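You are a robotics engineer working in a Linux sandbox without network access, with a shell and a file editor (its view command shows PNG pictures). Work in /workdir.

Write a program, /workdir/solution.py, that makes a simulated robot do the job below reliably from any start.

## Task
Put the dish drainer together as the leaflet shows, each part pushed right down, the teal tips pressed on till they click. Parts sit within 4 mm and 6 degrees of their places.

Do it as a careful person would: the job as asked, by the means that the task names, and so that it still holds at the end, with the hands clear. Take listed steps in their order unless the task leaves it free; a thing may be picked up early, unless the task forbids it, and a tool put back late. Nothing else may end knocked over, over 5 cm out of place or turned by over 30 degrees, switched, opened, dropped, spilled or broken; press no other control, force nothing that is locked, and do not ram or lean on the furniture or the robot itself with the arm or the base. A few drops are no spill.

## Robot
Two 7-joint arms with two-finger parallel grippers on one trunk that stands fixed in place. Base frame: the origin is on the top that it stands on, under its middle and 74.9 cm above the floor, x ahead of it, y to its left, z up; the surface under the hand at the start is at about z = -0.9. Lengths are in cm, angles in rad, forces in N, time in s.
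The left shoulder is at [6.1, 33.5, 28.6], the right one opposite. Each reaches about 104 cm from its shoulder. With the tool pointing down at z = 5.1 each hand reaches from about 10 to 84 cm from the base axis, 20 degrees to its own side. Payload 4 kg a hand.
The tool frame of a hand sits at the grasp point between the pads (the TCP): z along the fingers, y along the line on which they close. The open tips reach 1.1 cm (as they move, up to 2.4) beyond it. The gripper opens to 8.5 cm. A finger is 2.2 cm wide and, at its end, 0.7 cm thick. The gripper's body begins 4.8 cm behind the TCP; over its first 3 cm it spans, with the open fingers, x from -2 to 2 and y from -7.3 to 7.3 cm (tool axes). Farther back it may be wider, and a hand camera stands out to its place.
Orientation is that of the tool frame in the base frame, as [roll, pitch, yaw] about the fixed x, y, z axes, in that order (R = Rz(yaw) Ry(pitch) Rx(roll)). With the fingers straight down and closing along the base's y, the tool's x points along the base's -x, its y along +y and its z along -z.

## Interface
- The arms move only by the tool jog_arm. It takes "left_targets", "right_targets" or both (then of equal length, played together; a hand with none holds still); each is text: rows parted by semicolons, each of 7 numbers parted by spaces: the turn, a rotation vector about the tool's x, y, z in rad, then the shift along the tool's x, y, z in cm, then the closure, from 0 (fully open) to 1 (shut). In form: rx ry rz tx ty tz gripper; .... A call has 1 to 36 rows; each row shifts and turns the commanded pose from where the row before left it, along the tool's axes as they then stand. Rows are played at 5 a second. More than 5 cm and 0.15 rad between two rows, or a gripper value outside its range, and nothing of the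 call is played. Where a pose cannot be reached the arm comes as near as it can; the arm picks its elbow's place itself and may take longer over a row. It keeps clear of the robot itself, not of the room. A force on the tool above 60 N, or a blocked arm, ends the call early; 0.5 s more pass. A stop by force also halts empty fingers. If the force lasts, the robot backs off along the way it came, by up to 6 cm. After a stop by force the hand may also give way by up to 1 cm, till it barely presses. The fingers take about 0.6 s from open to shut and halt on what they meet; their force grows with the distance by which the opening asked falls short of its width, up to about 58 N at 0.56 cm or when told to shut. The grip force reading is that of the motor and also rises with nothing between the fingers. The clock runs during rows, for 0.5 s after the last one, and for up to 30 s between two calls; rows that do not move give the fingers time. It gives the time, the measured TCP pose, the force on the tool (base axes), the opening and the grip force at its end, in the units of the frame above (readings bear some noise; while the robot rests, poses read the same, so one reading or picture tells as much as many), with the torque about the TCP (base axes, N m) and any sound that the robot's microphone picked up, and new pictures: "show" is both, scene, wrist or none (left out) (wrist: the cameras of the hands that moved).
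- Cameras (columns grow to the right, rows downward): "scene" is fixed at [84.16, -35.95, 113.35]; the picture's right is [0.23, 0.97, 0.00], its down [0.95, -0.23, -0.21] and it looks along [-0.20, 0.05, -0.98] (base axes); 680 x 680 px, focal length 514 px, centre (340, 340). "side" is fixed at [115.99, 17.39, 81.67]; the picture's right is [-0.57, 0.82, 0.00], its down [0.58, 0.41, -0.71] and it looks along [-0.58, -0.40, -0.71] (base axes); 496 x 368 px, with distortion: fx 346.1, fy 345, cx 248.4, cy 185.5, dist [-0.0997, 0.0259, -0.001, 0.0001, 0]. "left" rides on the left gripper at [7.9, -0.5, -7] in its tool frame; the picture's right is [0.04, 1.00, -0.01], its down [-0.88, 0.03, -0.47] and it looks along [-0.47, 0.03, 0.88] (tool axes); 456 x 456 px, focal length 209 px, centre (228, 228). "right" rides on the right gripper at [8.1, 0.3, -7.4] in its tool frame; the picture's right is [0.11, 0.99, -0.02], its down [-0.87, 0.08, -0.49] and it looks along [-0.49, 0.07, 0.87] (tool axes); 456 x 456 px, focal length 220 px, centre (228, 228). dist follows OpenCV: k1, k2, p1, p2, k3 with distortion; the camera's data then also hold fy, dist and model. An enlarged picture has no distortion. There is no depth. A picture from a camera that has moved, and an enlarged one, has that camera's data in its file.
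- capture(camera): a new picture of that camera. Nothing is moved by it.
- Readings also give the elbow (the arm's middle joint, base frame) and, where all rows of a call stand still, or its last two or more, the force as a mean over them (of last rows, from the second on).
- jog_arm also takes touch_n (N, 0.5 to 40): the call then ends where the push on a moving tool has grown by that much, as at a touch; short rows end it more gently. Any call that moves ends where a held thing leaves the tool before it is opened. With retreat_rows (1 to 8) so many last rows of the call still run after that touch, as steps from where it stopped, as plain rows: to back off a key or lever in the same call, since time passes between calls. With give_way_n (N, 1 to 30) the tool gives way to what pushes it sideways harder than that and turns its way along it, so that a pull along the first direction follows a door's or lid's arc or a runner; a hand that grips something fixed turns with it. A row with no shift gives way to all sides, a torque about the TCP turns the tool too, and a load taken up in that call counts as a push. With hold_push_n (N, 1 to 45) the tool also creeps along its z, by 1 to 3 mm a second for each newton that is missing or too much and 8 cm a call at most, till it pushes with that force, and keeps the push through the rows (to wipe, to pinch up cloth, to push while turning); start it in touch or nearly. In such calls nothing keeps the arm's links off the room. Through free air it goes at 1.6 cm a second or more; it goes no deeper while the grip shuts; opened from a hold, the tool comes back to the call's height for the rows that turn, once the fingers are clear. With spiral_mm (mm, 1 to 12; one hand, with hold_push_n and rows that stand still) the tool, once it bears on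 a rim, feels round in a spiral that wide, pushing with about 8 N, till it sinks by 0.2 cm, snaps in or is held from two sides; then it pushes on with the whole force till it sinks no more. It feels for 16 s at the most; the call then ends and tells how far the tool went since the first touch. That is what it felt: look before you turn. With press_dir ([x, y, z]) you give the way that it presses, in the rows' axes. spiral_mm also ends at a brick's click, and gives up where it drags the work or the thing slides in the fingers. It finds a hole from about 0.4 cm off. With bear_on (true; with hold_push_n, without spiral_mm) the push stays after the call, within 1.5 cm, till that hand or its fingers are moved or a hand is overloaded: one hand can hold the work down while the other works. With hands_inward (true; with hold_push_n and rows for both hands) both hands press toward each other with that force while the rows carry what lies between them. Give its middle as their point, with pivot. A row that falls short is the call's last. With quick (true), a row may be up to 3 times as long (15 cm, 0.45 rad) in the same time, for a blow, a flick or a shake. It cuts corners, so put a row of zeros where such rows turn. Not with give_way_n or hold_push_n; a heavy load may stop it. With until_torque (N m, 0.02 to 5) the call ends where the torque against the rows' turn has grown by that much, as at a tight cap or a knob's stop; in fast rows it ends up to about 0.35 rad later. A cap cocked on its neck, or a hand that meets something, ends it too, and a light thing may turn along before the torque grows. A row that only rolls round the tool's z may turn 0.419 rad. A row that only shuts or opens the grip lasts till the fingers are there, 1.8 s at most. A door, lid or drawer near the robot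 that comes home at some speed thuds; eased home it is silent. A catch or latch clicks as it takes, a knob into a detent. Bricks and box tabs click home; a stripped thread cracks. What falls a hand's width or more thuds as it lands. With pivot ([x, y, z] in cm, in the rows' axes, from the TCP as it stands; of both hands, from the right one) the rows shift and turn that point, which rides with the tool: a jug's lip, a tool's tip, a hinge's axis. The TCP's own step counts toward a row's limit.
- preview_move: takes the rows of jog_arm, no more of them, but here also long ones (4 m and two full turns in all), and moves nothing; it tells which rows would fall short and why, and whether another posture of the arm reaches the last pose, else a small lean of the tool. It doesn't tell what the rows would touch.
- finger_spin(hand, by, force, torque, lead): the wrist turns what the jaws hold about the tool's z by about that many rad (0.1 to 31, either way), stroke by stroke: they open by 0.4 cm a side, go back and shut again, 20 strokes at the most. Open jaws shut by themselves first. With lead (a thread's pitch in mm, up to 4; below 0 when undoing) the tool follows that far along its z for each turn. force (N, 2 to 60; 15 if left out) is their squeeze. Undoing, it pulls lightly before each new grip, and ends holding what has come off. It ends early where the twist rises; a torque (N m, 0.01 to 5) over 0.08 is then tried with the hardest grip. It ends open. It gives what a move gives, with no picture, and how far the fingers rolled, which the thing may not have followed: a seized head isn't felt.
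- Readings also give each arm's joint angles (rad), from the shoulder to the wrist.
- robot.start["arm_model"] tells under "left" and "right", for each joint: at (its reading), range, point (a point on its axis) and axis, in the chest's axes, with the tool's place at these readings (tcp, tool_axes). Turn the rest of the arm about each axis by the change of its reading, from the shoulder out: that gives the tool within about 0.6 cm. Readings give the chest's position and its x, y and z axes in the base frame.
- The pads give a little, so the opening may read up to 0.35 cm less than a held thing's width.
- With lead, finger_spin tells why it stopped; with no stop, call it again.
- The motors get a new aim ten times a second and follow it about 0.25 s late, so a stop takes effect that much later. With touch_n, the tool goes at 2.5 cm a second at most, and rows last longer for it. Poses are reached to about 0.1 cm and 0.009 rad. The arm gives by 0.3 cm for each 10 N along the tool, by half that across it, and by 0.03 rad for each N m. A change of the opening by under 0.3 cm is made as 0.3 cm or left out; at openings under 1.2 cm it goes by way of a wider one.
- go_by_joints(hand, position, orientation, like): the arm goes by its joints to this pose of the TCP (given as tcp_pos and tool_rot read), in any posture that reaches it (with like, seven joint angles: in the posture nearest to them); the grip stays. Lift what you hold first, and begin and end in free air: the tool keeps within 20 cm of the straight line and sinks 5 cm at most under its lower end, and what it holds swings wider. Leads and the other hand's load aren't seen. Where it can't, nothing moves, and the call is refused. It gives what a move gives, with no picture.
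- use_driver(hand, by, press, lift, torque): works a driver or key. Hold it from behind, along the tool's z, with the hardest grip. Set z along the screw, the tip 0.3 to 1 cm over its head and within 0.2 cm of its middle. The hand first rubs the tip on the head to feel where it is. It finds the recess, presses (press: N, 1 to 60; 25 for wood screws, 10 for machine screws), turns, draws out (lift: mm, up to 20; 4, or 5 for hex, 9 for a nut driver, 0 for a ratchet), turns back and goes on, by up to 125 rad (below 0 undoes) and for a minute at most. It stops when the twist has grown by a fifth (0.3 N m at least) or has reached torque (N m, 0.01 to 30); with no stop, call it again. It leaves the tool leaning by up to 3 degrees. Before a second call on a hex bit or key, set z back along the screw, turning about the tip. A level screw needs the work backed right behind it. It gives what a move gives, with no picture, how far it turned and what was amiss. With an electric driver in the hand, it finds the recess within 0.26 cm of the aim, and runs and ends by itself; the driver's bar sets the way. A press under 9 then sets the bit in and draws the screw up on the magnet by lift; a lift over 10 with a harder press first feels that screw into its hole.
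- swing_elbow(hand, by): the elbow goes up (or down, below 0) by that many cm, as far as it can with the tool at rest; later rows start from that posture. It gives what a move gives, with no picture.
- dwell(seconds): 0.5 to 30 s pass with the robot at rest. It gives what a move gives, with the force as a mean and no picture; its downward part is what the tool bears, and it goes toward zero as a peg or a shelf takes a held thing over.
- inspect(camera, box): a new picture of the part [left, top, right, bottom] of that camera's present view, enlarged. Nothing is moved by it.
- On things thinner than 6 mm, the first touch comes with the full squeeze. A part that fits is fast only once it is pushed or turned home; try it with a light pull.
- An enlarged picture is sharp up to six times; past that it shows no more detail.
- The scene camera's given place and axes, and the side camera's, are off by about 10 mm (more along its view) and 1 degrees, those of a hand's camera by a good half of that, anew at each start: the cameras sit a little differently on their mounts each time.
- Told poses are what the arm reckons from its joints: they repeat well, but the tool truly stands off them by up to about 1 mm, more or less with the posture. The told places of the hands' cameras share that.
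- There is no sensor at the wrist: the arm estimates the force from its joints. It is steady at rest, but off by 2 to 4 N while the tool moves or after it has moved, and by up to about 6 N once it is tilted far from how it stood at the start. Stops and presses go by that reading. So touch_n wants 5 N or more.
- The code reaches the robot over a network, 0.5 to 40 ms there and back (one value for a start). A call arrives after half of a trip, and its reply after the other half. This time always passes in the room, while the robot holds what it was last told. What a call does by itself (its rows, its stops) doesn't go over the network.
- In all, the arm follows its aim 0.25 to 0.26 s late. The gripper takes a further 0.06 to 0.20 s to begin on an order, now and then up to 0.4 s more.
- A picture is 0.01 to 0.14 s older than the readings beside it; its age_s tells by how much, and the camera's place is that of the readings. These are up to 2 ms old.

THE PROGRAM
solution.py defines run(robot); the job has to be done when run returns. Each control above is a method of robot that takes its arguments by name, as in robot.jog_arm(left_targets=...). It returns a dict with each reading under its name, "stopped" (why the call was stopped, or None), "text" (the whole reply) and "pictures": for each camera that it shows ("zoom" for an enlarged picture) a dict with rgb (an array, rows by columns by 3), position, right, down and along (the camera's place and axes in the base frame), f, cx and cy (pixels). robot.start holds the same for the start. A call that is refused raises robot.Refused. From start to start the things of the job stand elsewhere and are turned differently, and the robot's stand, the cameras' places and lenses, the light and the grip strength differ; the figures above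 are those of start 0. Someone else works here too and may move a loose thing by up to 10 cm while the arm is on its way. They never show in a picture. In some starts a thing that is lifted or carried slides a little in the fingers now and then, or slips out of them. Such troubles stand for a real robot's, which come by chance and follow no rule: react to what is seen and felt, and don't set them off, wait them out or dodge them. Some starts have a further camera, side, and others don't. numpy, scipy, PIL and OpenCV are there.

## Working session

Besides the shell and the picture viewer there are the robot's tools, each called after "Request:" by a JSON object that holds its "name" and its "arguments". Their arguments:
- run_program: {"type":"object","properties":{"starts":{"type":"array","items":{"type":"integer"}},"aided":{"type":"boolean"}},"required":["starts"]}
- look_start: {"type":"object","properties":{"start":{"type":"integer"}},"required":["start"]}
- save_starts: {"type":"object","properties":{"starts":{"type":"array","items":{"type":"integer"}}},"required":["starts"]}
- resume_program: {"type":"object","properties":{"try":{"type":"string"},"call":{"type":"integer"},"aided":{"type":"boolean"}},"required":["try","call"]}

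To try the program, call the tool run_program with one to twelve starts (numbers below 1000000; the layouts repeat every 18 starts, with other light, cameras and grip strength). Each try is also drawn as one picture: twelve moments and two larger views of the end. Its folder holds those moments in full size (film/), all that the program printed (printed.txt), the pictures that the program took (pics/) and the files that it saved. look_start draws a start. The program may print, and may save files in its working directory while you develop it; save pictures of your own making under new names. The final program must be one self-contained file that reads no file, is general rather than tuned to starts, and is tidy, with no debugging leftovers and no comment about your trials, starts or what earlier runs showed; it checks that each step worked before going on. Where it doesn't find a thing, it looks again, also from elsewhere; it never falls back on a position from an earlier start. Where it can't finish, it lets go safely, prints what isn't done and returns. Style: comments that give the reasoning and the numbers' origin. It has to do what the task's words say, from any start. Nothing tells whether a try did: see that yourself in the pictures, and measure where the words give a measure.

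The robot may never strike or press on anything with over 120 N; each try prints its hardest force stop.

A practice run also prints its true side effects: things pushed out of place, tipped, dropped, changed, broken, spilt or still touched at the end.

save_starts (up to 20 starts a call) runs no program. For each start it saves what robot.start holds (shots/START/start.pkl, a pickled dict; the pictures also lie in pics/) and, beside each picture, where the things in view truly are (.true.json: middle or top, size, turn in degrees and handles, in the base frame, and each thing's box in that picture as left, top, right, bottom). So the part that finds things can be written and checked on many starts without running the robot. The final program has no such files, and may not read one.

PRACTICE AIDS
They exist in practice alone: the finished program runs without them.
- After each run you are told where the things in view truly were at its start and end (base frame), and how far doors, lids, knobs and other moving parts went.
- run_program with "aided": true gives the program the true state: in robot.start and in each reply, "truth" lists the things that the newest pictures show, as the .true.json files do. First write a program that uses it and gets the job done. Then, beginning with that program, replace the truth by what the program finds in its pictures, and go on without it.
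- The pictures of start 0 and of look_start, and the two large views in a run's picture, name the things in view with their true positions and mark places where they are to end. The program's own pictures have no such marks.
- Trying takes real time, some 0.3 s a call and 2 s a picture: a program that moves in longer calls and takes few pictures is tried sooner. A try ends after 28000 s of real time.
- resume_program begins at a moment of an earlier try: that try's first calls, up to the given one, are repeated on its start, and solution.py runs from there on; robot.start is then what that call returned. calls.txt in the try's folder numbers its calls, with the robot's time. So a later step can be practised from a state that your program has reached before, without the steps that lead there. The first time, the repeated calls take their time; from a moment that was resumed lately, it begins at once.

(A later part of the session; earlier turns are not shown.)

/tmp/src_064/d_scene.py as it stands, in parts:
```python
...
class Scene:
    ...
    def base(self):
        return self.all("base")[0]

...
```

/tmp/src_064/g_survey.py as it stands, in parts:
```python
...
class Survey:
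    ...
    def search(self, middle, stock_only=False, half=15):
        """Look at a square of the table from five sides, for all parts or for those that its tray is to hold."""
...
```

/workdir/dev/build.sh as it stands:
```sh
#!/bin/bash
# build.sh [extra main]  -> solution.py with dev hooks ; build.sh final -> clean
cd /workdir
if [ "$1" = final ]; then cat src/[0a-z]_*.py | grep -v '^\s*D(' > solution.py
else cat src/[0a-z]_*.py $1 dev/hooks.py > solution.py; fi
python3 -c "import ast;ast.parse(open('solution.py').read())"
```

```bash
cd /workdir/runs; grep -v "sight\|pre-grasp\|lookout\|jog_arm" 067_start108/dev.txt | grep "ease\|CHECK" | cut -c1-120 | head -8; python3 - <<'EOF'
import glob,re
for d in sorted(glob.glob('/workdir/runs/0[3-6]*')):
    try: L=open(d+'/dev.txt').read().splitlines()
    except: continue
    for i,l in enumerate(L):
        if 'TAMP' in l and 'hoop' in l:
            ch=[x for x in L[i+1:i+70] if 'CHECK' in x and 'hoop' in x][:2]
            print(d[-12:],' | '.join(re.sub(r'.*CHECK [\d.]+ 0 (.*) base.*',r'\1',c) for c in ch))
        elif 'CHECK' in l and 'tall hoop' in l:
            m=re.search(r'\[(.*?)\]',l); v=[float(x) for x in m.group(1).split()]
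            if abs(v[1])>0.2: print('   LEAN',d[-12:],l[:100])
EOF
```

```text
 949.2 #38   ease 0.0 [-0.154 -0.083 -0.02 ] [-0.2, -2.6, 6.3]
 954.4 #46   CHECK 0.87 0 [ 0.06   0.062 -0.044] tilt 0.015 tip base [ 52.912 -26.58   -0.906]
 998.4 #78   ease 0.0 [-0.095 -0.037 -0.027] [0.4, -1.6, 6.1]
1003.5 #86   CHECK 0.88 0 [ 0.029  0.016 -0.032] tilt 0.007 tip base [ 52.905 -26.568  -0.84 ]
1025.2 #112   CHECK 0.90 0 [ 0.053  0.004 -0.016] tilt 0.008 tip base [ 52.755 -26.529  -0.914]
1025.2 #112   CHECK 0.87 0 [ 0.104  0.069 -0.004] tilt 0.013 tip base [ 52.756 -26.527  -0.915]
1025.2 #112   CHECK 0.88 0 [ 0.06   0.021 -0.016] tilt 0.010 tip base [ 52.756 -26.528  -0.918]
1025.2 #112   CHECK 0.89 0 [ 0.075  0.015 -0.036] tilt 0.003 tip base [ 52.756 -26.529  -0.918]
/043_start73 [-0.076  0.059  0.182] tilt 0.038 low hoop | [0.05  0.06  0.025] tilt 0.020 low hoop
/044_start77 [-0.072 -0.052  0.141] tilt 0.043 low hoop | [-0.01  -0.055  0.06 ] tilt 0.028 low hoop
/044_start77 [ 0.078 -0.054  0.111] tilt 0.037 low hoop | [-0.013 -0.055 -0.026] tilt 0.025 low hoop
/044_start77 [ 0.095 -0.016  0.166] tilt 0.039 low hoop | [-0.043 -0.036 -0.038] tilt 0.011 low hoop
/044_start77 [ 0.134 -0.041  0.151] tilt 0.033 tall hoop | [ 0.152 -0.047  0.117] tilt 0.034 tall hoop
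   LEAN /044_start82  510.5 #375   CHECK 0.98 0 [0.053 0.496 0.455] tilt 0.084 tall hoop base [49.315 -3.161 -0.308]
/044_start82 [0.02  0.475 0.447] tilt 0.099 tall hoop | [ 0.014  0.298 -0.023] tilt 0.070 tall hoop
   LEAN /044_start82  516.5 #381   CHECK 0.94 0 [0.02  0.475 0.447] tilt 0.099 tall hoop base [49.226 -3.041 -0.392]
   LEAN /044_start82  537.0 #398   CHECK 0.93 0 [ 0.014  0.298 -0.023] tilt 0.070 tall hoop base [49.241 -3.062 -0.399]
   LEAN /044_start82 1025.6 #797   CHECK 0.91 0 [0.005 0.335 0.002] tilt 0.058 tall hoop base [49.154 -3.086 -0.441]
   LEAN /044_start82 1025.6 #797   CHECK 0.89 0 [-0.007 -0.221  0.032] tilt 0.033 tall hoop base [49.154 -3.09  -0.437]
   LEAN /044_start82 1025.6 #797   CHECK 0.92 0 [0.007 0.217 0.027] tilt 0.035 tall hoop base [49.154 -3.087 -0.44 ]
/047_start83 [-0.056  0.06   0.216] tilt 0.038 low hoop | [-0.001  0.032  0.094] tilt 0.020 low hoop
/047_start83 [ 0.124 -0.053  0.202] tilt 0.039 low hoop | [ 0.082 -0.112  0.162] tilt 0.039 low hoop
/047_start83 [-0.083  0.014  0.177] tilt 0.027 low hoop | [0.004 0.029 0.021] tilt 0.004 low hoop
/047_start83 [0.068 0.049 0.204] tilt 0.030 tall hoop | [0.085 0.056 0.176] tilt 0.033 tall hoop
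/047_start83 [ 0.081 -0.031  0.114] tilt 0.033 tall hoop | [ 0.084 -0.086  0.118] tilt 0.032 tall hoop
/047_start83 [0.087 0.028 0.116] tilt 0.034 tall hoop | [0.09  0.038 0.112] tilt 0.036 tall hoop
/047_start89 [ 0.16  -0.024  0.132] tilt 0.039 tall hoop | [-0.026 -0.043 -0.067] tilt 0.009 tall hoop
057_start100 [-0.089 -0.006  0.133] tilt 0.032 low hoop | [ 0.016  0.067 -0.022] tilt 0.025 low hoop
057_start100 [-0.075  0.002  0.088] tilt 0.027 low hoop | [ 0.03   0.018 -0.015] tilt 0.001 low hoop
057_start100 [-0.067 -0.002  0.094] tilt 0.022 tall hoop | [ 0.039 -0.007 -0.027] tilt 0.004 tall hoop
/057_start94 [-0.087  0.005  0.132] tilt 0.033 low hoop | [ 0.009  0.027 -0.013] tilt 0.021 low hoop
/057_start94 [ 0.024 -0.08   0.226] tilt 0.032 low hoop | [ 0.049 -0.069  0.106] tilt 0.034 low hoop
/057_start94 [-0.141 -0.082  0.193] tilt 0.049 low hoop | [-0.135 -0.14   0.188] tilt 0.060 low hoop
/057_start94 [-0.018 -0.024  0.373] tilt 0.002 tall hoop | [-0.096  0.027  0.068] tilt 0.019 tall hoop
/057_start94 [0.118 0.012 0.122] tilt 0.027 tall hoop | [-0.039  0.038 -0.016] tilt 0.003 tall hoop
/057_start94 [0.062 0.057 0.091] tilt 0.031 tall hoop | [-0.059  0.005 -0.038] tilt 0.015 tall hoop
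/057_start96 [-0.039 -0.192  0.243] tilt 0.061 low hoop | [-0.117 -0.131  0.112] tilt 0.048 low hoop
/057_start96 [-0.05  -0.009  0.113] tilt 0.005 low hoop | [ 0.    -0.008  0.02 ] tilt 0.017 low hoop
/057_start96 [-0.024 -0.017  0.12 ] tilt 0.004 tall hoop | [-0.063 -0.01   0.057] tilt 0.010 tall hoop
/057_start96 [ 0.061 -0.003  0.133] tilt 0.013 tall hoop | [ 0.105 -0.033  0.048] tilt 0.026 tall hoop
064_start105 [-0.065 -0.016  0.123] tilt 0.032 low hoop | [ 0.006  0.051 -0.027] tilt 0.019 low hoop
064_start106 [-0.1   -0.021  0.149] tilt 0.036 low hoop | [-0.097 -0.039  0.148] tilt 0.037 low hoop
064_start106 [-0.088  0.009  0.145] tilt 0.034 low hoop | [-0.088 -0.086  0.131] tilt 0.034 low hoop
064_start106 [-0.056 -0.038  0.278] tilt 0.016 tall hoop | [-0.174 -0.096  0.154] tilt 0.030 tall hoop
066_start106 [-0.101 -0.024  0.153] tilt 0.036 low hoop | [-0.007 -0.17   0.017] tilt 0.057 low hoop
066_start106 [-0.094  0.057  0.157] tilt 0.037 low hoop | [-0.012 -0.031  0.002] tilt 0.005 low hoop
```

```bash
cd /workdir; cat src/h_plan.py
```

```text
# --------------------------------------------------------------------------
# Planning: how to hold the parts, and from where to watch.
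# --------------------------------------------------------------------------

LET_GO = 0.4    # by how much the fingers open to let go; the hoops leave room for little more
APPROACH = 2.2  # how far the hand comes and goes along its fingers; farther off it moves straight down or up
PAD = 1.1       # half a finger's width
AWKWARD = 10.5  # the cost above which a plan is a last resort; parts that stand cost 0 to 8

# tool is in the part's frame; contact is the pinched point in the tool frame; the width may be off by slack.
Grasp = collections.namedtuple("Grasp", "cost tool contact width slack", defaults=[0.25])
# pick is the tool's pose in the part's frame, put its pose in the goal's frame; a detour's goal is a free spot.
Plan = collections.namedtuple("Plan", "cost part arm grasp opening pick put goal detour", defaults=[False])

# Points that roughly enclose the wrist, the camera and the fingers, in the tool frame.
FINGER_TIPS = np.array([*itertools.product((-PAD, PAD), (-2, 2), (2.4,))])
HAND_CLOUD = np.array([*itertools.product((-4, 4), (-4, 4), range(-35, -6, 7)),
                       *itertools.product((9.5,), (-2, 2), (-7, -13)),
                       (0, -7.3, -4), (0, 7.3, -4), (0, -5, 1.1), (0, 5, 1.1), *FINGER_TIPS])


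def has_fallen(frame):
    return tilt_of(frame) > 0.3


def before(tool, above=2.3):
    """The pose from which the hand comes to a grasp; by default that of its last look."""
    return raised(tool @ pose((0, 0, -APPROACH)), above)


def pinches(kind):
    """Where a part is pinched, and where else once it has fallen: point, yaw of the hand, width, cost."""
    top, across = HEIGHT[kind], np.pi / 2
    if "hoop" in kind:      # by the bar, or by a leg
        return ([((x, 0, top - WIRE), 0, 2 * WIRE, 0.4 * abs(x)) for x in (0, -0.8, 0.8, -1.6, 1.6)],
                [((x, 0, top - 2.5 - down), yaw, 2 * WIRE, 1 + 0.4 * down) for x in (-HOOP_SPAN, HOOP_SPAN)
                 for yaw in (0, across) for down in np.arange(0, top - 3, 1.2)])
    if kind == "holder":    # right across, or by an end wall
        return ([((0, y, 7.3), across, 5.6, 0.3 * abs(y)) for y in (0, -1.5, 1.5, -3, 3)]
                + [((0, y, 7.3), 0, 0.28, 3) for y in (-4.36, 4.36)],
                [((0, y, z), across, 5.6, 1) for y in (-3, 0, 3) for z in (1.3, 4.25)]
                + [((x, y, 7.7), 0, 0.28, 3) for x in (-1, 0, 1) for y in (-4.36, 4.36)])
    if kind == "divider":   # by the faces of its tab, or by its edges or other faces
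        return ([((0, 0, 9.7), 0, 0.4, 0)],
                [((0, 0, 9.8), across, 2.74, 0.5)] + [((0, 0, z), across, 4.9, 1) for z in (1.5, 4, 6.5)]
                + [((x, 0, z), 0, 0.4, 1) for x, z in ((0, 1), (-1.5, 4), (1.5, 4))])
    if kind == "peg":
        return [((0, 0, 7.4), 0, 1.2, 0)], [((0, 0, z), 0, 1.2, 0.3 * (7.4 - z)) for z in np.arange(7.4, 0, -1.3)]
    return [((0, 0, 0.9), 0, 1.7, 0)], [((0, 0, 0.7), 0, 1.7, 0)]


# How far the finger tips go past the pinched point; the deeper, the more a part can slide and still be held.
DEPTHS = {"low hoop": (1.7, 1.0, 0.5), "tall hoop": (1.7, 1.0, 0.5), "holder": (1.5, 0.4),
          "divider": (1.4, 0.5), "peg": (1.3, 0.6), "tip": (0.6, 0.3, 0.1)}
LYING_HEIGHT = {"low hoop": WIRE, "tall hoop": WIRE, "holder": 0.9, "divider": 0.2, "peg": 0.6, "tip": 0.85}


def grasps(kind, scale, fallen):
    """All ways to hold a part, from every side."""
    usual, other = pinches(kind)
    # Each pinch with: where on the pad (aside, deep), and a roll; a round bar can be taken aslant.
    holds = [(*pinch, 0, depth, 0.4 * rank, roll) for pinch in usual for rank, depth in enumerate(DEPTHS[kind])
             for roll in (np.arange(-2 - 6 * fallen, 3 + 6 * fallen) * 0.15 if "hoop" in kind else [0])]
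    if fallen:
        # The floor lets the finger tips only just past a lying part, and a leaning pad only with its corner.
        low = max(LYING_HEIGHT[kind] * scale - 0.2, 0)
        inset = low / np.sqrt(2)
        spots = [(0, 1.2, 0), (0, low, 0.5), (PAD - inset, inset, 1), (inset - PAD, inset, 1)]
        if kind in ROUND_KINDS:     # these roll into corners, where the fingers have to stay over the rims
            spots += [(aside, low / 3, 2 + abs(aside)) for aside in (0, -0.45, 0.45, -0.85, 0.85)]
        rolls = (0, np.pi / 2) if kind == "tip" else (0,)   # a tip is as long as wide, and can be taken by its ends
        holds += [(*pinch, *spot, roll) for pinch in other for spot in spots for roll in rolls]
    found = []
    for point, yaw, width, cost, aside, depth, risk, roll in holds:
        contact = np.array([aside, 0, finger_reach(width * scale) - depth])
        for lean in np.arange(-20, 20) * np.pi / 20:
            if abs(lean) < (0.1 if roll == np.pi / 2 else np.inf if fallen else 0.8):
                tool = pointing_down(np.array(point) * scale, yaw, roll=roll) @ turned(y=lean) @ pose(-contact)
                found.append(Grasp(cost + risk, tool, contact, width * scale))
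    return found


def slant(tools):
    """A cost for leaning the hand, and more for tipping the line on which it closes."""
    lean, roll = np.arccos(np.clip(-tools[..., 2, 2], -1, 1)), np.arcsin(np.clip(tools[..., 2, 1], -1, 1))
    return lean + 1.5 * lean ** 2 + abs(roll)


class Room:
    """What is in a hand's way round a part that is, or is to be, at some pose."""

    def __init__(self, scene, part, frame):
        self.scene, self.foot = scene, scene.shape(part, frame).corners()[:, 2].min()
        others = scene.besides(part)
        flats = [thing for thing in others if thing.kind in FLAT_KINDS]
        self.ground, self.low = Shape.joined([scene.shape(thing) for thing in flats]), scene.balls(flats, 0.8)
        # The hand comes from above, so it cannot get under a bar.
        bars = scene.balls([thing for thing in others if "hoop" in thing.kind], 0.8)
        curtains = np.concatenate([bars - [0, 0, drop, 0] for drop in (2, 4, 6)])
        self.parts = np.r_[scene.balls([thing for thing in others if thing not in flats], 0.8),
                           curtains[curtains[:, 2] > scene.table + 3]]
        self.clutter = np.reshape(sum(scene.clutter.values(), []), (-1, 4))
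        # Whether the part would catch on another on its way up.
        own = scene.shape(part, frame).skin(0.8)[:, None]
        self.covered = ((length((self.parts - own)[..., :2]) < (self.parts + own)[..., 3] - 0.3)
                        & ((self.parts - own)[..., 2] > 0.3)).any()
        count = 24 if part.kind in ROUND_KINDS else 2
        self.twins = np.array([frame @ turned(z=2 * np.pi * i / count) for i in range(count)])

    def tools(self, grasp):
        """The poses for a grasp in which the hand leans by 57 degrees at most, with the fingers over the table."""
        tools = self.twins @ grasp.tool
        lowest = tools[:, 2, 3] - abs(tools[:, 2, :3]) @ [PAD, grasp.width / 2 + 1, finger_reach(grasp.width)]
        return tools[(tools[:, 2, 2] < -0.54) & (lowest > self.scene.table)]

    def crowding(self, hand, tool, wanted):
        """A cost for how near the hand comes to other parts (wanted cm is ample) and to the ground."""
        def gap(balls):
            local = apply(inverse(tool), balls[:, :3])
            near = (abs(local[:, :2]) < np.minimum([4, 8] - local[:, 2:], 12)).all(1) & (local[:, 2] < 3.5)
            return (hand.distance(local[near]) - balls[near, 3]).min(initial=9)

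        corners = apply(tool, hand.corners())
        to_ground = min(self.ground.distance(corners[corners[:, 2] < self.scene.table + 4]).min(initial=9),
                        corners[:, 2].min() - self.scene.table)
        passed = np.r_[self.parts, self.parts + np.append(APPROACH * tool[:3, 2], 0)]   # as the approach meets them
        to_parts = gap(passed) if to_ground > 0.08 else 0
        if to_parts < 0.1 or (to_ground := min(to_ground, gap(self.low))) < 0.08:
            return np.inf
        return (6 * max(0, 1 - to_parts / wanted) ** 2 + 3 * max(0, 1 - to_ground / 0.3) ** 2
                + 3 * (gap(self.clutter) < 0))


class Planner:
    """Weighs the ways to move a part. Costs add up; 0 is an upright hand with room to spare."""

    def __init__(self, rig):
        self.rig, self.scene = rig, rig.scene
        self.shunned = []   # tool poses at which taking a part has failed

    def lifted(self, tool, load=None):
        """The tool pose at the height where the hand and a part in it just clear everything."""
        scene = self.scene
        points = apply(tool, np.r_[HAND_CLOUD, scene.shape(load).corners()] if load else HAND_CLOUD)
        perched = [scene.shape(part).corners()[:, 2].max() + 0.6 for part in scene.loose()]
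        skyline = np.maximum(max([scene.table + OVER_KIT * scene.scale, *perched]), scene.leaflet_top(points))
        return raised(tool, (skyline - points[:, 2]).max())

    def strain(self, arm, tool, foot):
        """A cost for how hard a pose, and the lift from it, are on the arm, and for risking the leaflet."""
        top = raised(tool, self.scene.table + OVER_KIT * self.scene.scale - foot)
        if (arm.stretch(top) > ARM_REACH + 1.5      # the lift may slant a little
                or not all(map(arm.reaches, (tool, before(tool), arm.within_reach(top))))):
            return np.inf
        cloud, tips = apply(tool, HAND_CLOUD), apply(tool, FINGER_TIPS)
        failures = sum(length(apply(other, FINGER_TIPS) - tips).max() < 0.8 for other in self.shunned)
        return (slant(tool) + 0.1 * arm.twist(tool) ** 2 + 0.012 * max(0, arm.stretch(top) - 66) ** 2 + 3 * failures
                + 1.5 * np.clip(self.scene.leaflet_top(cloud) - cloud[:, 2] - 2, 0, 7).max())

    def best_pose(self, arm, room, grasp, hands, wanted, budget, yaw=None):
        """The cheapest (cost, tool pose, opening) for a grasp in a room, among (opening, its cost, shape)."""
        best = (budget, None, None)
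        tools = [(self.strain(arm, tool, room.foot) + (0 if yaw is None else wrap(yaw_of(tool) - yaw) ** 2), tool)
                 for tool in room.tools(grasp)]
        for opening, cost, hand in hands:
            for strain, tool in sorted(tools, key=lambda entry: entry[0]):
                if cost + strain < best[0]:
                    best = min(best, (cost + strain + room.crowding(hand, tool, wanted), tool, opening),
                               key=lambda entry: entry[0])
        return best

    def plan(self, parts, goal, budget=16.0, ways=None):
        """The cheapest way to take one of the parts to a goal pose, or None."""
        scene, best = self.scene, None
        hand = functools.cache(scene.hand)
        closing = functools.cache(lambda side, *openings: Shape.joined([hand(side, opening) for opening in openings]))
        for part in parts:
            here, there = Room(scene, part, part.frame), Room(scene, part, goal)
            own = scene.shape(part, np.eye(4)).skin(0.5)
            options = [(grasp.cost + sum(slant(room.tools(grasp)).min(initial=np.inf) for room in (here, there)), grasp)
                       for grasp in ways or grasps(part.kind, scene.scale, has_fallen(part.frame))]
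            for (least, grasp), arm in itertools.product(sorted(options, key=lambda option: option[0]),
                                                         self.rig.arms.values()):
                if least >= budget:
                    break
                local = apply(inverse(grasp.tool), own[:, :3])
                openings = [(min(grasp.width + 2 * gap, WIDE), risk) for gap, risk in ((0.8, 0), (0.5, 0.5), (0.3, 2))]
                hands = [(opening, risk, closing(arm.side, opening, grasp.width)) for opening, risk in openings
                         if (hand(arm.side, opening).distance(local) - own[:, 3]).min() > 0.2]
                # Reaching across to the other arm's side crowds the arm that is to watch.
                across = arm is self.rig.nearest(part.frame[:3, 3])[1]
                cost = grasp.cost + 0.5 * across + 4 * here.covered
                first, pick, opening = self.best_pose(arm, here, grasp, hands, 1.0, budget - cost)
                if pick is None:
                    continue
                # The fingers hide a tip, unless the gap between them faces the watching camera.
                yaw = np.sign(arm.shoulder[1]) if part.kind == "tip" and not has_fallen(part.frame) else None
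                parting = [(grasp.width + LET_GO, 0, hand(arm.side, grasp.width + LET_GO))]
                second, put, _ = self.best_pose(arm, there, grasp, parting, 0.2, budget - cost - first, yaw)
                if put is not None:
                    budget, pick, put = cost + first + second, inverse(part.frame) @ pick, inverse(goal) @ put
                    best = Plan(budget, part, arm, grasp, opening, pick, put, goal)
        return best

    def relay(self, part, goal, spot):
        """A plan to put a part on a free spot, so that it can be taken from there to the goal."""
        quarters = {"holder": (0, 1), "tip": (0, 1)}.get(part.kind, (1,))    # the others do not stand by themselves
        stops = []
        for quarter, yaw in itertools.product(quarters, np.arange(8) * np.pi / 4):
            stop = self.resting(part, spot, turned(z=yaw) @ turned(x=quarter * np.pi / 2))
            now, part.frame = part.frame, stop
            onward = self.plan([part], goal, AWKWARD)
            part.frame = now
            stops += [(onward.cost, stop)] if onward else []
        best, budget = None, 24.0
        for onward, stop in sorted(stops, key=lambda entry: entry[0]):
            if plan := self.plan([part], stop, min(budget - onward, 16)):
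                best, budget = plan, plan.cost + onward - 0.5
        return best

    def removal(self, part, spot):
        """A plan to set a part down on a free spot as it is; it is freer there, and may topple into a better pose."""
        stops = (self.resting(part, spot, turned(z=yaw) @ part.frame) for yaw in np.arange(4) * np.pi / 2)
        return next(filter(None, (self.plan([part], stop) for stop in stops)), None)

    def rough_removal(self, tip, spot):
        """A removal that pinches a cornered tip from any side, like a ball: it is 1.7 to 2.2 cm across every way."""
        scene, lying, ways = self.scene, tip.frame, []
        middle, width = scene.middle("tip"), 2.0 * scene.scale
        for lean, aside, depth in itertools.product(np.arange(-3, 4) * 0.3, np.arange(-2, 3) * 0.42, (0.6, 0.3, 0)):
            contact = np.array([aside, 0, finger_reach(width) - depth])
            tool = middle @ pointing_down((0, 0, -0.1), 0, lean) @ pose(-contact)
            ways.append(Grasp(2 * abs(aside) + 4 * (0.6 - depth), tool, contact, width, 0.45))
        tip.frame = ball = pose(scene.centre(tip)) @ inverse(middle)
        plan = self.plan([tip], pose(spot + 0.4 * UP), ways=ways)
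        tip.frame = lying
        return plan and plan._replace(pick=inverse(lying) @ ball @ plan.pick)

    def resting(self, part, spot, turn):
        """The pose in which a part, turned so, has its middle over a spot and just touches it."""
        frame = pose(spot, turn[:3, :3]) @ inverse(self.scene.middle(part.kind))
        balls = self.scene.shape(part, frame).skin(0.4)
        return raised(frame, spot[2] - (balls[:, 2] - balls[:, 3]).min())

    def lookout(self, arm, part, frame, tools):
        """A pose from which this arm's camera best watches the other arm work.

        The other hand passes through the tool poses and at the last has the part at frame.
        Its own camera sees the part from one side only; the second view should add the rest.
        """
        scene, worker = self.scene, self.rig.other(arm)
        shape, target = scene.shape(part, frame), frame[:3, 3]
        cover = [scene.shape(t) for t in scene.things if t is not part] + [scene.hand(worker.side, 1.2).at(tools[-1])]
        swept = np.concatenate([worker.skeleton(joints) for joints in worker.postures(worker.path(tools))[::-3]])

        def information(eye):
            slope = Edges(shape, cover, eye, 0.15 if part.kind == "tip" else 0.3).slope(frame) / [1, 1, 1, 5, 5, 5]
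            return slope.T @ slope * min(1, 45 / length(eye - target)) ** 2

        known = information(apply(tools[-1], scene.brackets[worker.side][:3, 3])) + 0.2 * np.eye(6)
        options = [(0, arm.aim)] * self.rig.sees(arm.side, target)
        for azimuth, distance in itertools.product(np.sign(arm.shoulder[1]) * np.arange(0.5, 2.7, 0.21), (28, 38, 50)):
            eye = np.append(target[:2] + distance * np.array([np.cos(azimuth), np.sin(azimuth)]), 38)
            tool = arm.looking_at(target, eye, arm.bearing(eye) + np.clip(wrap(azimuth - arm.bearing(eye)), -1, 1))
            tool[2, 3] = OVER_LEAFLET
            if arm.reaches(tool) and length(tool[:2, 3] - arm.shoulder[:2]) > 25 and tool[0, 3] > 15:
                options.append((0.4, tool))
        options = [(cost + np.log(np.linalg.inv(known + information(apply(tool, scene.brackets[arm.side][:3, 3])))
                                  .diagonal()[:5].sum()), tool) for cost, tool in options]
        for _, tool in sorted(options, key=lambda option: option[0]):
            joints = arm.postures(arm.path([tool]))[-1]
            if tool[2, 3] > OVER_LEAFLET - 3 and length(arm.skeleton(joints)[:, None] - swept).min() > 17:
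                return tool
        return Survey.home(arm)
```

```bash
cd /workdir; rm -rf /tmp/src_068; cp -r src /tmp/src_068; bash dev/build.sh final; python3 dev/lint.py | head; wc solution.py; grep -n "D(\|_Proxy\|pickle\|open(\|truth\|/tmp\|TODO\|XXX" solution.py | cut -c1-140; echo ---; grep -n -i "trial\|\bstarts\?\b\|earlier\|\bruns\?\b\|tried\|practice" solution.py | grep "#\|\"\"\"" | cut -c1-170; echo ---; grep -n "^import\|^from" solution.py; python3 -m pyflakes solution.py 2>&1 | head; awk 'length>120' solution.py | wc -l; grep -n "print(" solution.py | cut -c1-140
```

```text
  2509  17289 137502 solution.py
383:    def reopen(self):
2071:                    place.on.reopen()
2120:                place.reopen()
2474:                place.on.reopen()   # its own fit is light, and gives way first
---
230:# given for a base 30 cm long; the whole kit shares one scale, found at run time.
785:# thing's outline is tried there at every place and yaw. The edge fit above then
907:        """For each row of points, how well the rims that show at them run toward the onward points (-1 to 1)."""
1991:LIGHT_PUSH, FIRM = 12, 20   # N; enough to start a tip on its peg, and the least that other parts get
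2346:        # It may have slid by more than a fit can follow. So it is tried all over the pads, and
2375:            # While the work yields, the force asked must not run ahead of the one that is felt.
---
17:import collections
18:import contextlib
19:import functools
20:import itertools
22:import cv2
23:import numpy as np
24:from scipy import ndimage
25:from scipy.spatial.transform import Rotation
python3.13: No module named pyflakes
0
2041:                print(f"Trying anew, as {trouble}.")
2119:                print(f"A {part.kind} is not at home.")
2133:                print(f"While clearing up, {trouble}.")
2135:        print("Not fitted: " + ", ".join(f"{count} x {kind}" for kind, count in left.items()) if left
2507:        print(f"Giving up, as {trouble}.")
```

```bash
cd /workdir; grep -v '^\s*D(' src/g_survey.py
```

```text
# --------------------------------------------------------------------------
# Surveying the table with the hand cameras.
# --------------------------------------------------------------------------

OVER_LEAFLET = 32.0     # a TCP height that clears the standing leaflet (26 cm) and all else
OVER_KIT = 13.0         # the height above the table that clears the parts on the trays and the fitted ones

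MOUNT_ERROR = np.repeat([0.8, 0.012], 3)    # the hand cameras' stated error
FOUND, SURE = 0.5, 0.72     # the shares of its edges that a thing has to show: at least, and to leave no doubt

# Camera stations round a target: cm outward, cm to the left, twist of the hand, height.
# Calibration needs both twists to tell the mount from the base's place, and several heights for the scale.
CALIBRATION_STATIONS = [(-8, 0, 0.0, 50), (2, 0, -1.3, 36), (16, 0, 0.0, 40), (2, 0, 1.3, 36), (6, 0, 0.0, 25)]
SEARCH_STATIONS = [(0, 24, 0.8, 41), (20, 0, 0.0, 41), (0, -24, -0.8, 41), (-14, 0, 0.0, 43), (0, 0, 0.0, 41)]


def settling(thing, across=0.5, up=0.003, tilt=1e-4, yaw=0.1):
    """The leeway of a thing that stays on its support. Only the divider can rock, in its stand."""
    if thing.kind == "divider" and tilt_of(thing.frame) < 0.2:
        return np.array([across, across, up, 0.1 * across, tilt, yaw]), pose(UP)
    return leeway(across, up, tilt, yaw, pose((0, 0, HEIGHT.get(thing.kind, 0) / 2), thing.frame[:3, :3].T))


def showing(thing):
    """Wood on a table of any colour shows fewer of its edges than the parts do, and so does a rounded tip."""
    return 0.6 if thing.kind in TRAYS else 0.94 if thing.kind == "tip" else 1.0


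class Survey:
    """Takes the cameras round the table to fill the scene and to keep it true."""

    def __init__(self, rig):
        self.rig, self.scene = rig, rig.scene
        self.fresh = False  # whether nothing has been taken since the last recount
        self.fruitless = 0  # how many recounts have ended with a part missing

    # ---- Getting about

    @staticmethod
    def home(arm):
        """Out to the arm's own side, clear of the work and of the other arm."""
        side = np.sign(arm.shoulder[1])
        return pointing_down(arm.shoulder + [28, side * 26, 11], side * 0.75)

    def park(self, arm):
        """Send an arm home, and undo any twist that its joints have gathered."""
        if length(arm.aim[:3, 3] - self.home(arm)[:3, 3]) > 2:
            arm.travel(self.home(arm), OVER_LEAFLET + 6)     # with room for a held part
        if abs(wrap(arm.joints[[2, 4]])).max() > 0.4:
            arm.unwind(self.home(arm))

    def views_from(self, arm, stations, points, finest):
        """Look at some points from stations round them."""
        self.park(self.rig.other(arm))
        target, views = (points.min(0) + points.max(0)) / 2, []
        for outward, left, twist, height in stations:
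            eye = np.append(target[:2], height) + apply(turned(z=arm.bearing(target)), [outward, left, 0])
            for _ in range(3):
                tool = arm.within_reach(arm.looking_at(target, eye, arm.bearing(eye) + twist))
                eye = apply(tool, self.scene.brackets[arm.side][:3, 3])
            over_target = max(length(end[:2, 3] - target[:2]) for end in (arm.aim, tool)) < 12
            arm.travel(tool, 0 if over_target else OVER_LEAFLET, opening=WIDE)
            views = self.rig.look(arm.side, points, 2.0, finest) + views    # the last, central station leads
        return views

    # ---- The base, the cameras and the trays

    def begin(self):
        """Find the base, calibrate both cameras on it, then find the trays and what stands on them."""
        rig, scene = self.rig, self.scene
        for arm in rig.arms.values():
            arm.move(arm.within_reach(raised(arm.aim, 42 - arm.aim[2, 3])), opening=WIDE)
        lookouts = {side: [] for side in rig.arms}
        for ahead, aside in ((45, 22), (52, 35), (35, 16)):
            for side, arm in rig.arms.items():
                arm.unwind(pointing_down((ahead, aside * np.sign(arm.shoulder[1]), 44), 0, 0.3))
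            latest = {side: rig.look(side, finest=0.13) for side in rig.arms}
            for side in rig.arms:
                lookouts[side] += latest[side]
            if self.find_base(latest):
                break
        else:
            raise Trouble("the drainer's base was not found")
        for arm in rig.arms.values():
            if not any(self.calibrate(arm) > least for least in (0.7, 0.6, 0.5)):   # poor light may cost some edges
                raise Trouble(f"the {arm.side} camera could not be calibrated")
        self.find_trays(lookouts.values())
        trays, scene.things = scene.all("peg tray") + scene.all("hoop tray"), [scene.base]
        for tray in trays:      # each is found anew from close by, where its sockets show better
            self.search(tray.frame[:3, 3], stock_only=True)
        if any(map(self.missing, KIT)):
            self.recount(scene.base.frame[:3, 3])

    def find_base(self, lookouts):
        """Seek the base in each camera's views by itself, as the cameras do not yet agree."""
        guesses = []
        for views in lookouts.values():
            planes = Planes(views, (52, 0), np.array([36, 56]))
            guesses += [(*planes.flat_guesses("base", scale, -0.5)[0], scale, views)
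                        for scale in np.arange(0.88, 1.12, 0.03)]
        for _, frame, self.scene.scale, views in sorted(guesses, key=lambda guess: -guess[0])[:3]:
            base = Thing("base", frame)
            share, _ = self.scene.fit({base: leeway(1, 0.3, 0.02, 0.05)}, views, FROM_GUESS, scale=True)[base]
            if share > FOUND:
                base.frame = pose(base.frame[:3, 3], (0, 0, yaw_of(base.frame)))
                self.scene.things.append(base)
                return True
        return False

    def calibrate(self, arm):
        """Find how a camera truly sits, and the kit's scale, from views of the level base.

        Returns the share of the base's edges that then fit times that of the finger tips': 0.8 to 0.95 if all is well.
        """
        rig, scene, base = self.rig, self.scene, self.scene.base
        scene.mounts[arm.side] = np.eye(4)
        views = self.views_from(arm, CALIBRATION_STATIONS, scene.balls([base], 5)[:, :3], 0.06)
        stations = [list(group) for _, group in itertools.groupby(views, lambda view: view.station)]
        free, mount = {base: leeway(2, 2, 1e-4, 0.05)}, (arm.side, MOUNT_ERROR)
        for _ in range(2):      # a station that is too far off at first locks on with what the others have told
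            locked = [view for station in stations if self.lock_on(station) for view in station]
            scene.fit(free, locked, FROM_NEAR[2:], 0.03, mount, scale=True)
            if locked == views:
                break
        # The finger tips in the picture tie the camera to the place that matters most.
        pads = Thing("pads", np.eye(4))
        pads.hand = arm.side
        views += rig.look(arm.side, SHAPES["pads"].at(arm.tool).skin(2)[:, :3])
        result = scene.fit(free | {pads: None}, views, FROM_NEAR, 0.03, mount, scale=True)
        self.park(arm)
        return result[base][0] * result[pads][0]

    def lock_on(self, views):
        """Turn and shift a camera station until the base that it sees falls on the known one, if it can be done."""
        scene, base = self.scene, self.scene.base
        yaws = yaw_of(base.frame) + np.arange(-0.06, 0.07, 0.02)
        planes = Planes(views, base.frame[:3, 3], 24)
        guesses = [planes.flat_guesses("base", scene.scale, scene.table + step, yaws)[0] for step in range(-3, 4)]
        seen = Thing("base", max(guesses, key=lambda guess: guess[0])[1])
        scene.things.remove(base)
        share, _ = scene.fit({seen: leeway(1, 1, 0.02, 0.05)}, views, FROM_GUESS)[seen]
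        scene.things.append(base)
        if share < 0.8:     # caught on the wrong edge of the rim, it still shows two thirds
            return False
        for view in views:
            view.shift = view.shift @ inverse(view.frame) @ base.frame @ inverse(seen.frame) @ view.frame
        return True

    def follow_base(self, views):
        """Fit the base to these views, seeking it round its last place if it has been moved."""
        scene, base, last = self.scene, self.scene.base, self.scene.base.frame

        def fit_from(frame):
            scene.put(base, frame)
            for view in views:
                view.shift = np.eye(4)
            return scene.fit({base: leeway(0.5, 0.02, 1e-4, 0.03)}, views, FROM_GUESS, sway=0.1)[base][0]

        if fit_from(last) > SURE:
            return True
        yaws, guesses = yaw_of(last) + np.arange(-0.9, 0.9, 0.03), [last]
        for _, group in itertools.groupby(views, lambda view: view.camera):
            planes = Planes(list(group), last[:3, 3], 32)
            guesses += [frame for _, frame in planes.flat_guesses("base", scene.scale, scene.table, yaws, 3)]
        share = fit_from(max(guesses, key=fit_from))
        if share < FOUND:
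            scene.put(base, last)
        return share >= FOUND

    def find_trays(self, lookouts):
        """A tray only tells where to look first and what is in the fingers' way.

        The two differ by their sockets alone, so each is tried as either, and the better fit wins.
        """
        scene, fits = self.scene, []
        for views in lookouts:
            planes = Planes(views, views[0].eye, 52)
            fits += [self.fit_standing(kind, frame, views) for kind in filter(self.missing, TRAYS)
                     for _, frame in planes.flat_guesses(kind, scene.scale, scene.table, count=2)]
        for fit in sorted(fits, key=lambda fit: -evidence(fit[0] / showing(fit[2]), fit[1])):
            self.admit(*fit, FOUND)

    # ---- The parts

    def missing(self, kind):
        return KIT.get(kind, 1) - len(self.scene.all(kind))

    def credible(self, share, count, thing, least):
        """Whether such a thing is missing, and this one shows enough of its edges, has room and rests."""
        enough = 80 if thing.kind == "tip" else 150     # a third of what five stations show of a free one
        for holder in self.scene.all("holder") * (thing.kind == "divider"):
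            across = inverse(holder.frame) @ thing.frame @ self.scene.middle("divider")
            if abs(across[2, 1]) > 0.95 and length(across[:3, 3] - HEIGHT["holder"] * self.scene.scale * UP) < 1.8:
                return False    # the holder's dark mouth has just the divider's size
        return (self.missing(thing.kind) and thing not in self.scene.things and share > least * showing(thing)
                and count >= enough and self.scene.overlap(thing) < 0.25 and self.scene.supported(thing))

    def admit(self, share, count, thing, least):
        """Add a credible thing to the scene, if there is more evidence for it than chance edges give."""
        by_chance = 55 if thing.kind in ("peg", "divider") else 35     # shadows look like plain dark parts
        if self.credible(share, count, thing, least) and evidence(share / showing(thing), count) > by_chance:
            self.scene.things.append(thing)

    def recount(self, spot):
        """Search round a spot, then ever farther afield, until every part is accounted for."""
        def by_distance(points):
            return sorted(points, key=lambda point: length(point - spot))

        flats = by_distance(thing.frame[:3, 3] for thing in self.scene.all(*FLAT_KINDS))
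        ring = [spot + apply(turned(z=angle), [26, 0, 0]) for angle in np.arange(6) * np.pi / 3]
        table = by_distance(point for point in np.mgrid[24:77:26, -65:66:26, 0:1].reshape(3, -1).T)
        # After two searches of the whole table in vain, a third would show nothing new.
        queue, searched = [spot] + [*flats[:2], *ring, *flats[2:], *table] * (self.fruitless < 2), []
        while queue and (not searched or any(map(self.missing, KIT))):
            middle = np.clip(queue.pop(0), [22, -75, 0], [80, 75, 0])   # off the trunk, and within reach
            if all(length(middle - other) > 9 for other in searched):
                searched.append(middle)
                fits = [fit for fit in self.search(middle) if self.credible(*fit, FOUND)]
                if fits:    # most doubtful ones are shadows, but the likeliest is next looked at squarely
                    queue.insert(0, self.scene.centre(max(fits, key=lambda fit: evidence(*fit[:2]))[2]))
        self.fresh, self.fruitless = True, self.fruitless + any(map(self.missing, KIT))

    def search(self, middle, stock_only=False, half=15):
        """Look at a square of the table from five sides, for all parts or for those that its tray is to hold."""
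        busy = {thing.hand for thing in self.scene.things}
        arm = next(arm for arm in self.rig.nearest(middle) if arm.side not in busy)
        corners = np.array(list(itertools.product((-half, half), (-half, half), (0, 8))))
        corners = np.append(middle[:2], self.scene.table) + apply(turned(z=arm.bearing(middle)), corners)
        views = self.views_from(arm, SEARCH_STATIONS, corners, 0.07)
        self.review(views, middle, half)
        planes = Planes(views, middle, half + 6)
        stock = [kind for tray in self.scene.all(*TRAYS) if planes.holds(tray.frame[:3, 3])
                 for kind in KIT if ("hoop" in kind) == ("hoop" in tray.kind)]
        return self.find_parts(views, planes, stock if stock_only else KIT)

    def review(self, views, middle, half):
        """Bring the known things round a middle up to date, and forget those that are gone."""
        scene, free = self.scene, {}
        if length(scene.base.frame[:2, 3] - middle[:2]) < half + 10 and self.follow_base(views):
            free[scene.base] = None
        for thing in scene.all(*TRAYS) + scene.loose():
            if length(thing.frame[:2, 3] - middle[:2]) < 1.4 * half:
                last = thing.frame
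                share, count = scene.locate(thing, settling(thing), views)
                if share > FOUND * showing(thing) and count >= 40:
                    free[thing] = settling(thing)
                elif count >= 40:
                    scene.things.remove(thing)
                else:
                    thing.frame = last
        scene.fit(free, views, FROM_NEAR, sway=0.05)
        self.find_trays([views])

    def find_parts(self, views, planes, kinds):
        """Add the missing parts that clearly show. Returns all fits, for those that only may."""
        scene, standing, fallen = self.scene, [], []
        for place in scene.places:
            if (place.kind in kinds and self.missing(place.kind) and place.tried and not place.part
                    and place.host(scene) and planes.holds(place.frame(scene)[:3, 3])):
                standing.append(self.fit_seated(Thing(place.kind, place.frame(scene)), place, views))
                self.admit(*standing[-1], SURE)
        for kind in filter(self.missing, kinds):
            for frame in planes.standing_guesses(kind, scene.scale, scene.table + TRAY_FLOOR * scene.scale):
                if self.missing(kind):
                    standing.append(self.fit_standing(kind, frame, views))
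                    self.admit(*standing[-1], SURE)
        for kind in filter(self.missing, kinds):
            fits = [self.fit_fallen(kind, frame, views) for frame in planes.fallen_guesses(kind, scene, 10)]
            for fit in sorted(fits, key=lambda fit: -evidence(*fit[:2])):
                self.admit(*fit, SURE)
            fallen += fits
        for fit in sorted(standing, key=lambda fit: -fit[0]):     # these may have lost their feet in a shadow
            self.admit(*fit, (FOUND + SURE) / 2)
        return standing + fallen

    def fit_standing(self, kind, guess, views):
        """Fit an upright thing from a guess, if there is room for it. Returns share, count, thing."""
        thing = Thing(kind, guess)
        return *(self.scene.locate(thing, settling(thing), views) if self.scene.overlap(thing) < 0.6 else (0, 0)), thing

    def fit_seated(self, part, place, views):
        """Fit a part that is in its place, if perhaps not right down. Returns share, count, part."""
        scene, fits = self.scene, []
        if place.on:
            place.on.part.frame = place.on.frame(scene, place.on.part.frame)
        around = {place.host(scene): leeway(0.03, 0.02, 0.008, 0.02), scene.base: leeway(0.3, 0.05, 1e-4, 0.01)}
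        scene.fit(around, views, FROM_NEAR, sway=0.1)
        for height in np.arange(0, max(place.depth, 1.1) + 0.1, 0.55):
            tilt = 0.02 if "hoop" in part.kind else 0.008   # hoops rock in their sockets
            if height > max(place.depth - 1, 0):            # and at the mouth any part may sit askew
                tilt = 0.12 if part.kind == "tip" else 0.05
            part.frame, play = raised(place.frame(scene, part.frame), height), leeway(0.08, 0.15, tilt, 0.008)
            share, count = scene.fit({part: play}, views, FROM_NEAR[1:3], hunt=[part])[part]
            fits.append((evidence(share - 0.06 * min(height, 1), count), part.frame, play))
        _, part.frame, play = max(fits, key=lambda fit: fit[0])
        return *scene.fit(around | {part: play}, views, FROM_NEAR[1:], sway=0.1)[part], part

    def fit_fallen(self, kind, guess, views):
        """Fit a part from a rough guess that leaves open which end is which. Returns share, count, part."""
        scene, middle = self.scene, self.scene.middle(kind)
        if kind == "tip":       # it can rest on either end, on its side, or on its bevel
            turns = [turned(), turned(x=np.pi)] + [turned(z=k * np.pi / 4) @ turned(x=tilt)
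                                                   for k in range(8) for tilt in (np.pi / 2, 2.45)]
            starts = [pose((guess @ middle)[:3, 3]) @ turn @ inverse(middle) for turn in turns]
        else:
            ways = {"holder": 4, "divider": 2, "peg": 2}.get(kind, 1)
            starts = [guess @ about(middle, turned(x=2 * np.pi * k / ways)) for k in range(ways)]
        play, fits = 0.2 if kind == "tip" else 0.08, []
        for _ in range(3):      # a guess can be farther off than one hunt goes
            for part in (Thing(kind, frame) for frame in starts):
                part.frame = raised(part.frame, max(0, -scene.above_floor(part)))
                fits.append((*scene.locate(part, leeway(0.4, 0.4, play, play, middle), views), part))
            share, count, part = max(fits, key=lambda fit: evidence(*fit[:2]) if fit[1] > 50 else -np.inf)
            starts = [part.frame] if 0.35 < share < 0.9 else []

        # Most parts come to rest flat on a floor, which gives their tilt and height more exactly.
        up = part.frame[2, :3]
        if kind in ROUND_KINDS:     # spun so that its x axis is level
            part.frame, up = part.frame @ turned(z=-np.arctan2(up[0], up[1])), np.array([0, length(up[:2]), up[2]])
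        face = np.sign(up) * (abs(up) == abs(up).max())
        if face @ up > np.cos(2 * play) and abs(scene.above_floor(part)) < 0.5:
            levelling = turned(*unit(np.cross(face, up)) * np.arccos(min(face @ up, 1)))
            flat = Thing(kind, part.frame @ about(middle, levelling))
            flat.frame = raised(flat.frame, -scene.above_floor(flat))
            fit = scene.locate(flat, settling(flat, 0.2), views)
            if fit[0] > share - 0.06:
                return max(fit[0], share), fit[1], flat
        return share, count, part

    def free_spot(self, arm):
        """The plainest patch of table, 20 cm wide, between an arm and the tray on its side."""
        scene, side = self.scene, np.sign(arm.shoulder[1])
        middle = np.array([max(scene.base.frame[0, 3] - 22, 28), scene.base.frame[1, 3] + 40 * side, scene.table])
        self.park(self.rig.other(arm))
        eye = np.append(middle[:2], OVER_LEAFLET + 16)
        arm.travel(arm.within_reach(arm.looking_at(middle, eye, arm.bearing(middle))), OVER_LEAFLET + 6)
        planes = Planes(self.rig.look(arm.side), middle, 26)
        layers = np.array([planes.slice(feature, scene.table) for feature in ("blue", "teal")])
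        bare = np.nanmedian(layers[:, 80:-80, 80:-80], (1, 2), keepdims=True)
        odd = np.nan_to_num(abs(layers - bare), nan=0.1).sum(0)
        known = scene.balls([thing for thing in scene.things if not thing.hand], 2)[:, :2]
        marks = planes.corner + np.argwhere(ndimage.uniform_filter(odd, 10).T[::10, ::10] > 0.4) * 10 * CELL
        scene.clutter[arm.side] = [(*mark, scene.table + height, 1.5) for mark in marks
                                   if length(known - mark).min() > 3 for height in (4, 7)]
        odd, taken = ndimage.uniform_filter(odd, int(20 / CELL)), np.r_[known, marks]

        def cost(spot):
            x, y = ((spot[:2] - planes.corner) / CELL).astype(int)
            return (odd[y, x] + 0.004 * length(spot - middle) + 0.05 * max(0, 10 - length(taken - spot[:2]).min())
                    + 0.015 * max(0, 36 - length(spot[:2] - arm.shoulder[:2]))
                    + 0.03 * max(0, 38 - abs(spot[1] - scene.base.frame[1, 3])))    # toward the leaflet

        spot = min((middle + [x, y, 0] for x in range(-10, 15, 2) for y in range(-8, 15, 2)), key=cost)
        return spot
```

```bash
cd /workdir; tail -5 src/g_survey.py | cut -c1-160; python3 - <<'EOF'
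import re
p='/workdir/src/g_survey.py'; s=open(p).read()
i=s.index("        spot = min((middle + [x, y, 0]")
s=s[:i]+"        return min((middle + [x, y, 0] for x in range(-10, 15, 2) for y in range(-8, 15, 2)), key=cost)\n"
open(p,'w').write(s)
EOF
bash dev/build.sh final; python3 dev/lint.py; python3 - <<'EOF'
# assign-then-return pairs left behind by stripped log lines
import ast
t=ast.parse(open('/workdir/solution.py').read())
for n in ast.walk(t):
    for f in ('body','orelse'):
        b=getattr(n,f,None)
        if isinstance(b,list):
            for a,c in zip(b,b[1:]):
                if isinstance(a,ast.Assign) and isinstance(c,ast.Return) and isinstance(c.value,ast.Name) and isinstance(a.targets[0],ast.Name) and a.targets[0].id==c.value.id: print(a.lineno)
EOF
rm -rf /tmp/src_068; cp -r src /tmp/src_068; cp solution.py /tmp/final_068.py
```

```text
                    + 0.03 * max(0, 38 - abs(spot[1] - scene.base.frame[1, 3])))    # toward the leaflet

        spot = min((middle + [x, y, 0] for x in range(-10, 15, 2) for y in range(-8, 15, 2)), key=cost)
        D("  SPOT", arm.side, spot, round(cost(spot), 2))
        return spot
```

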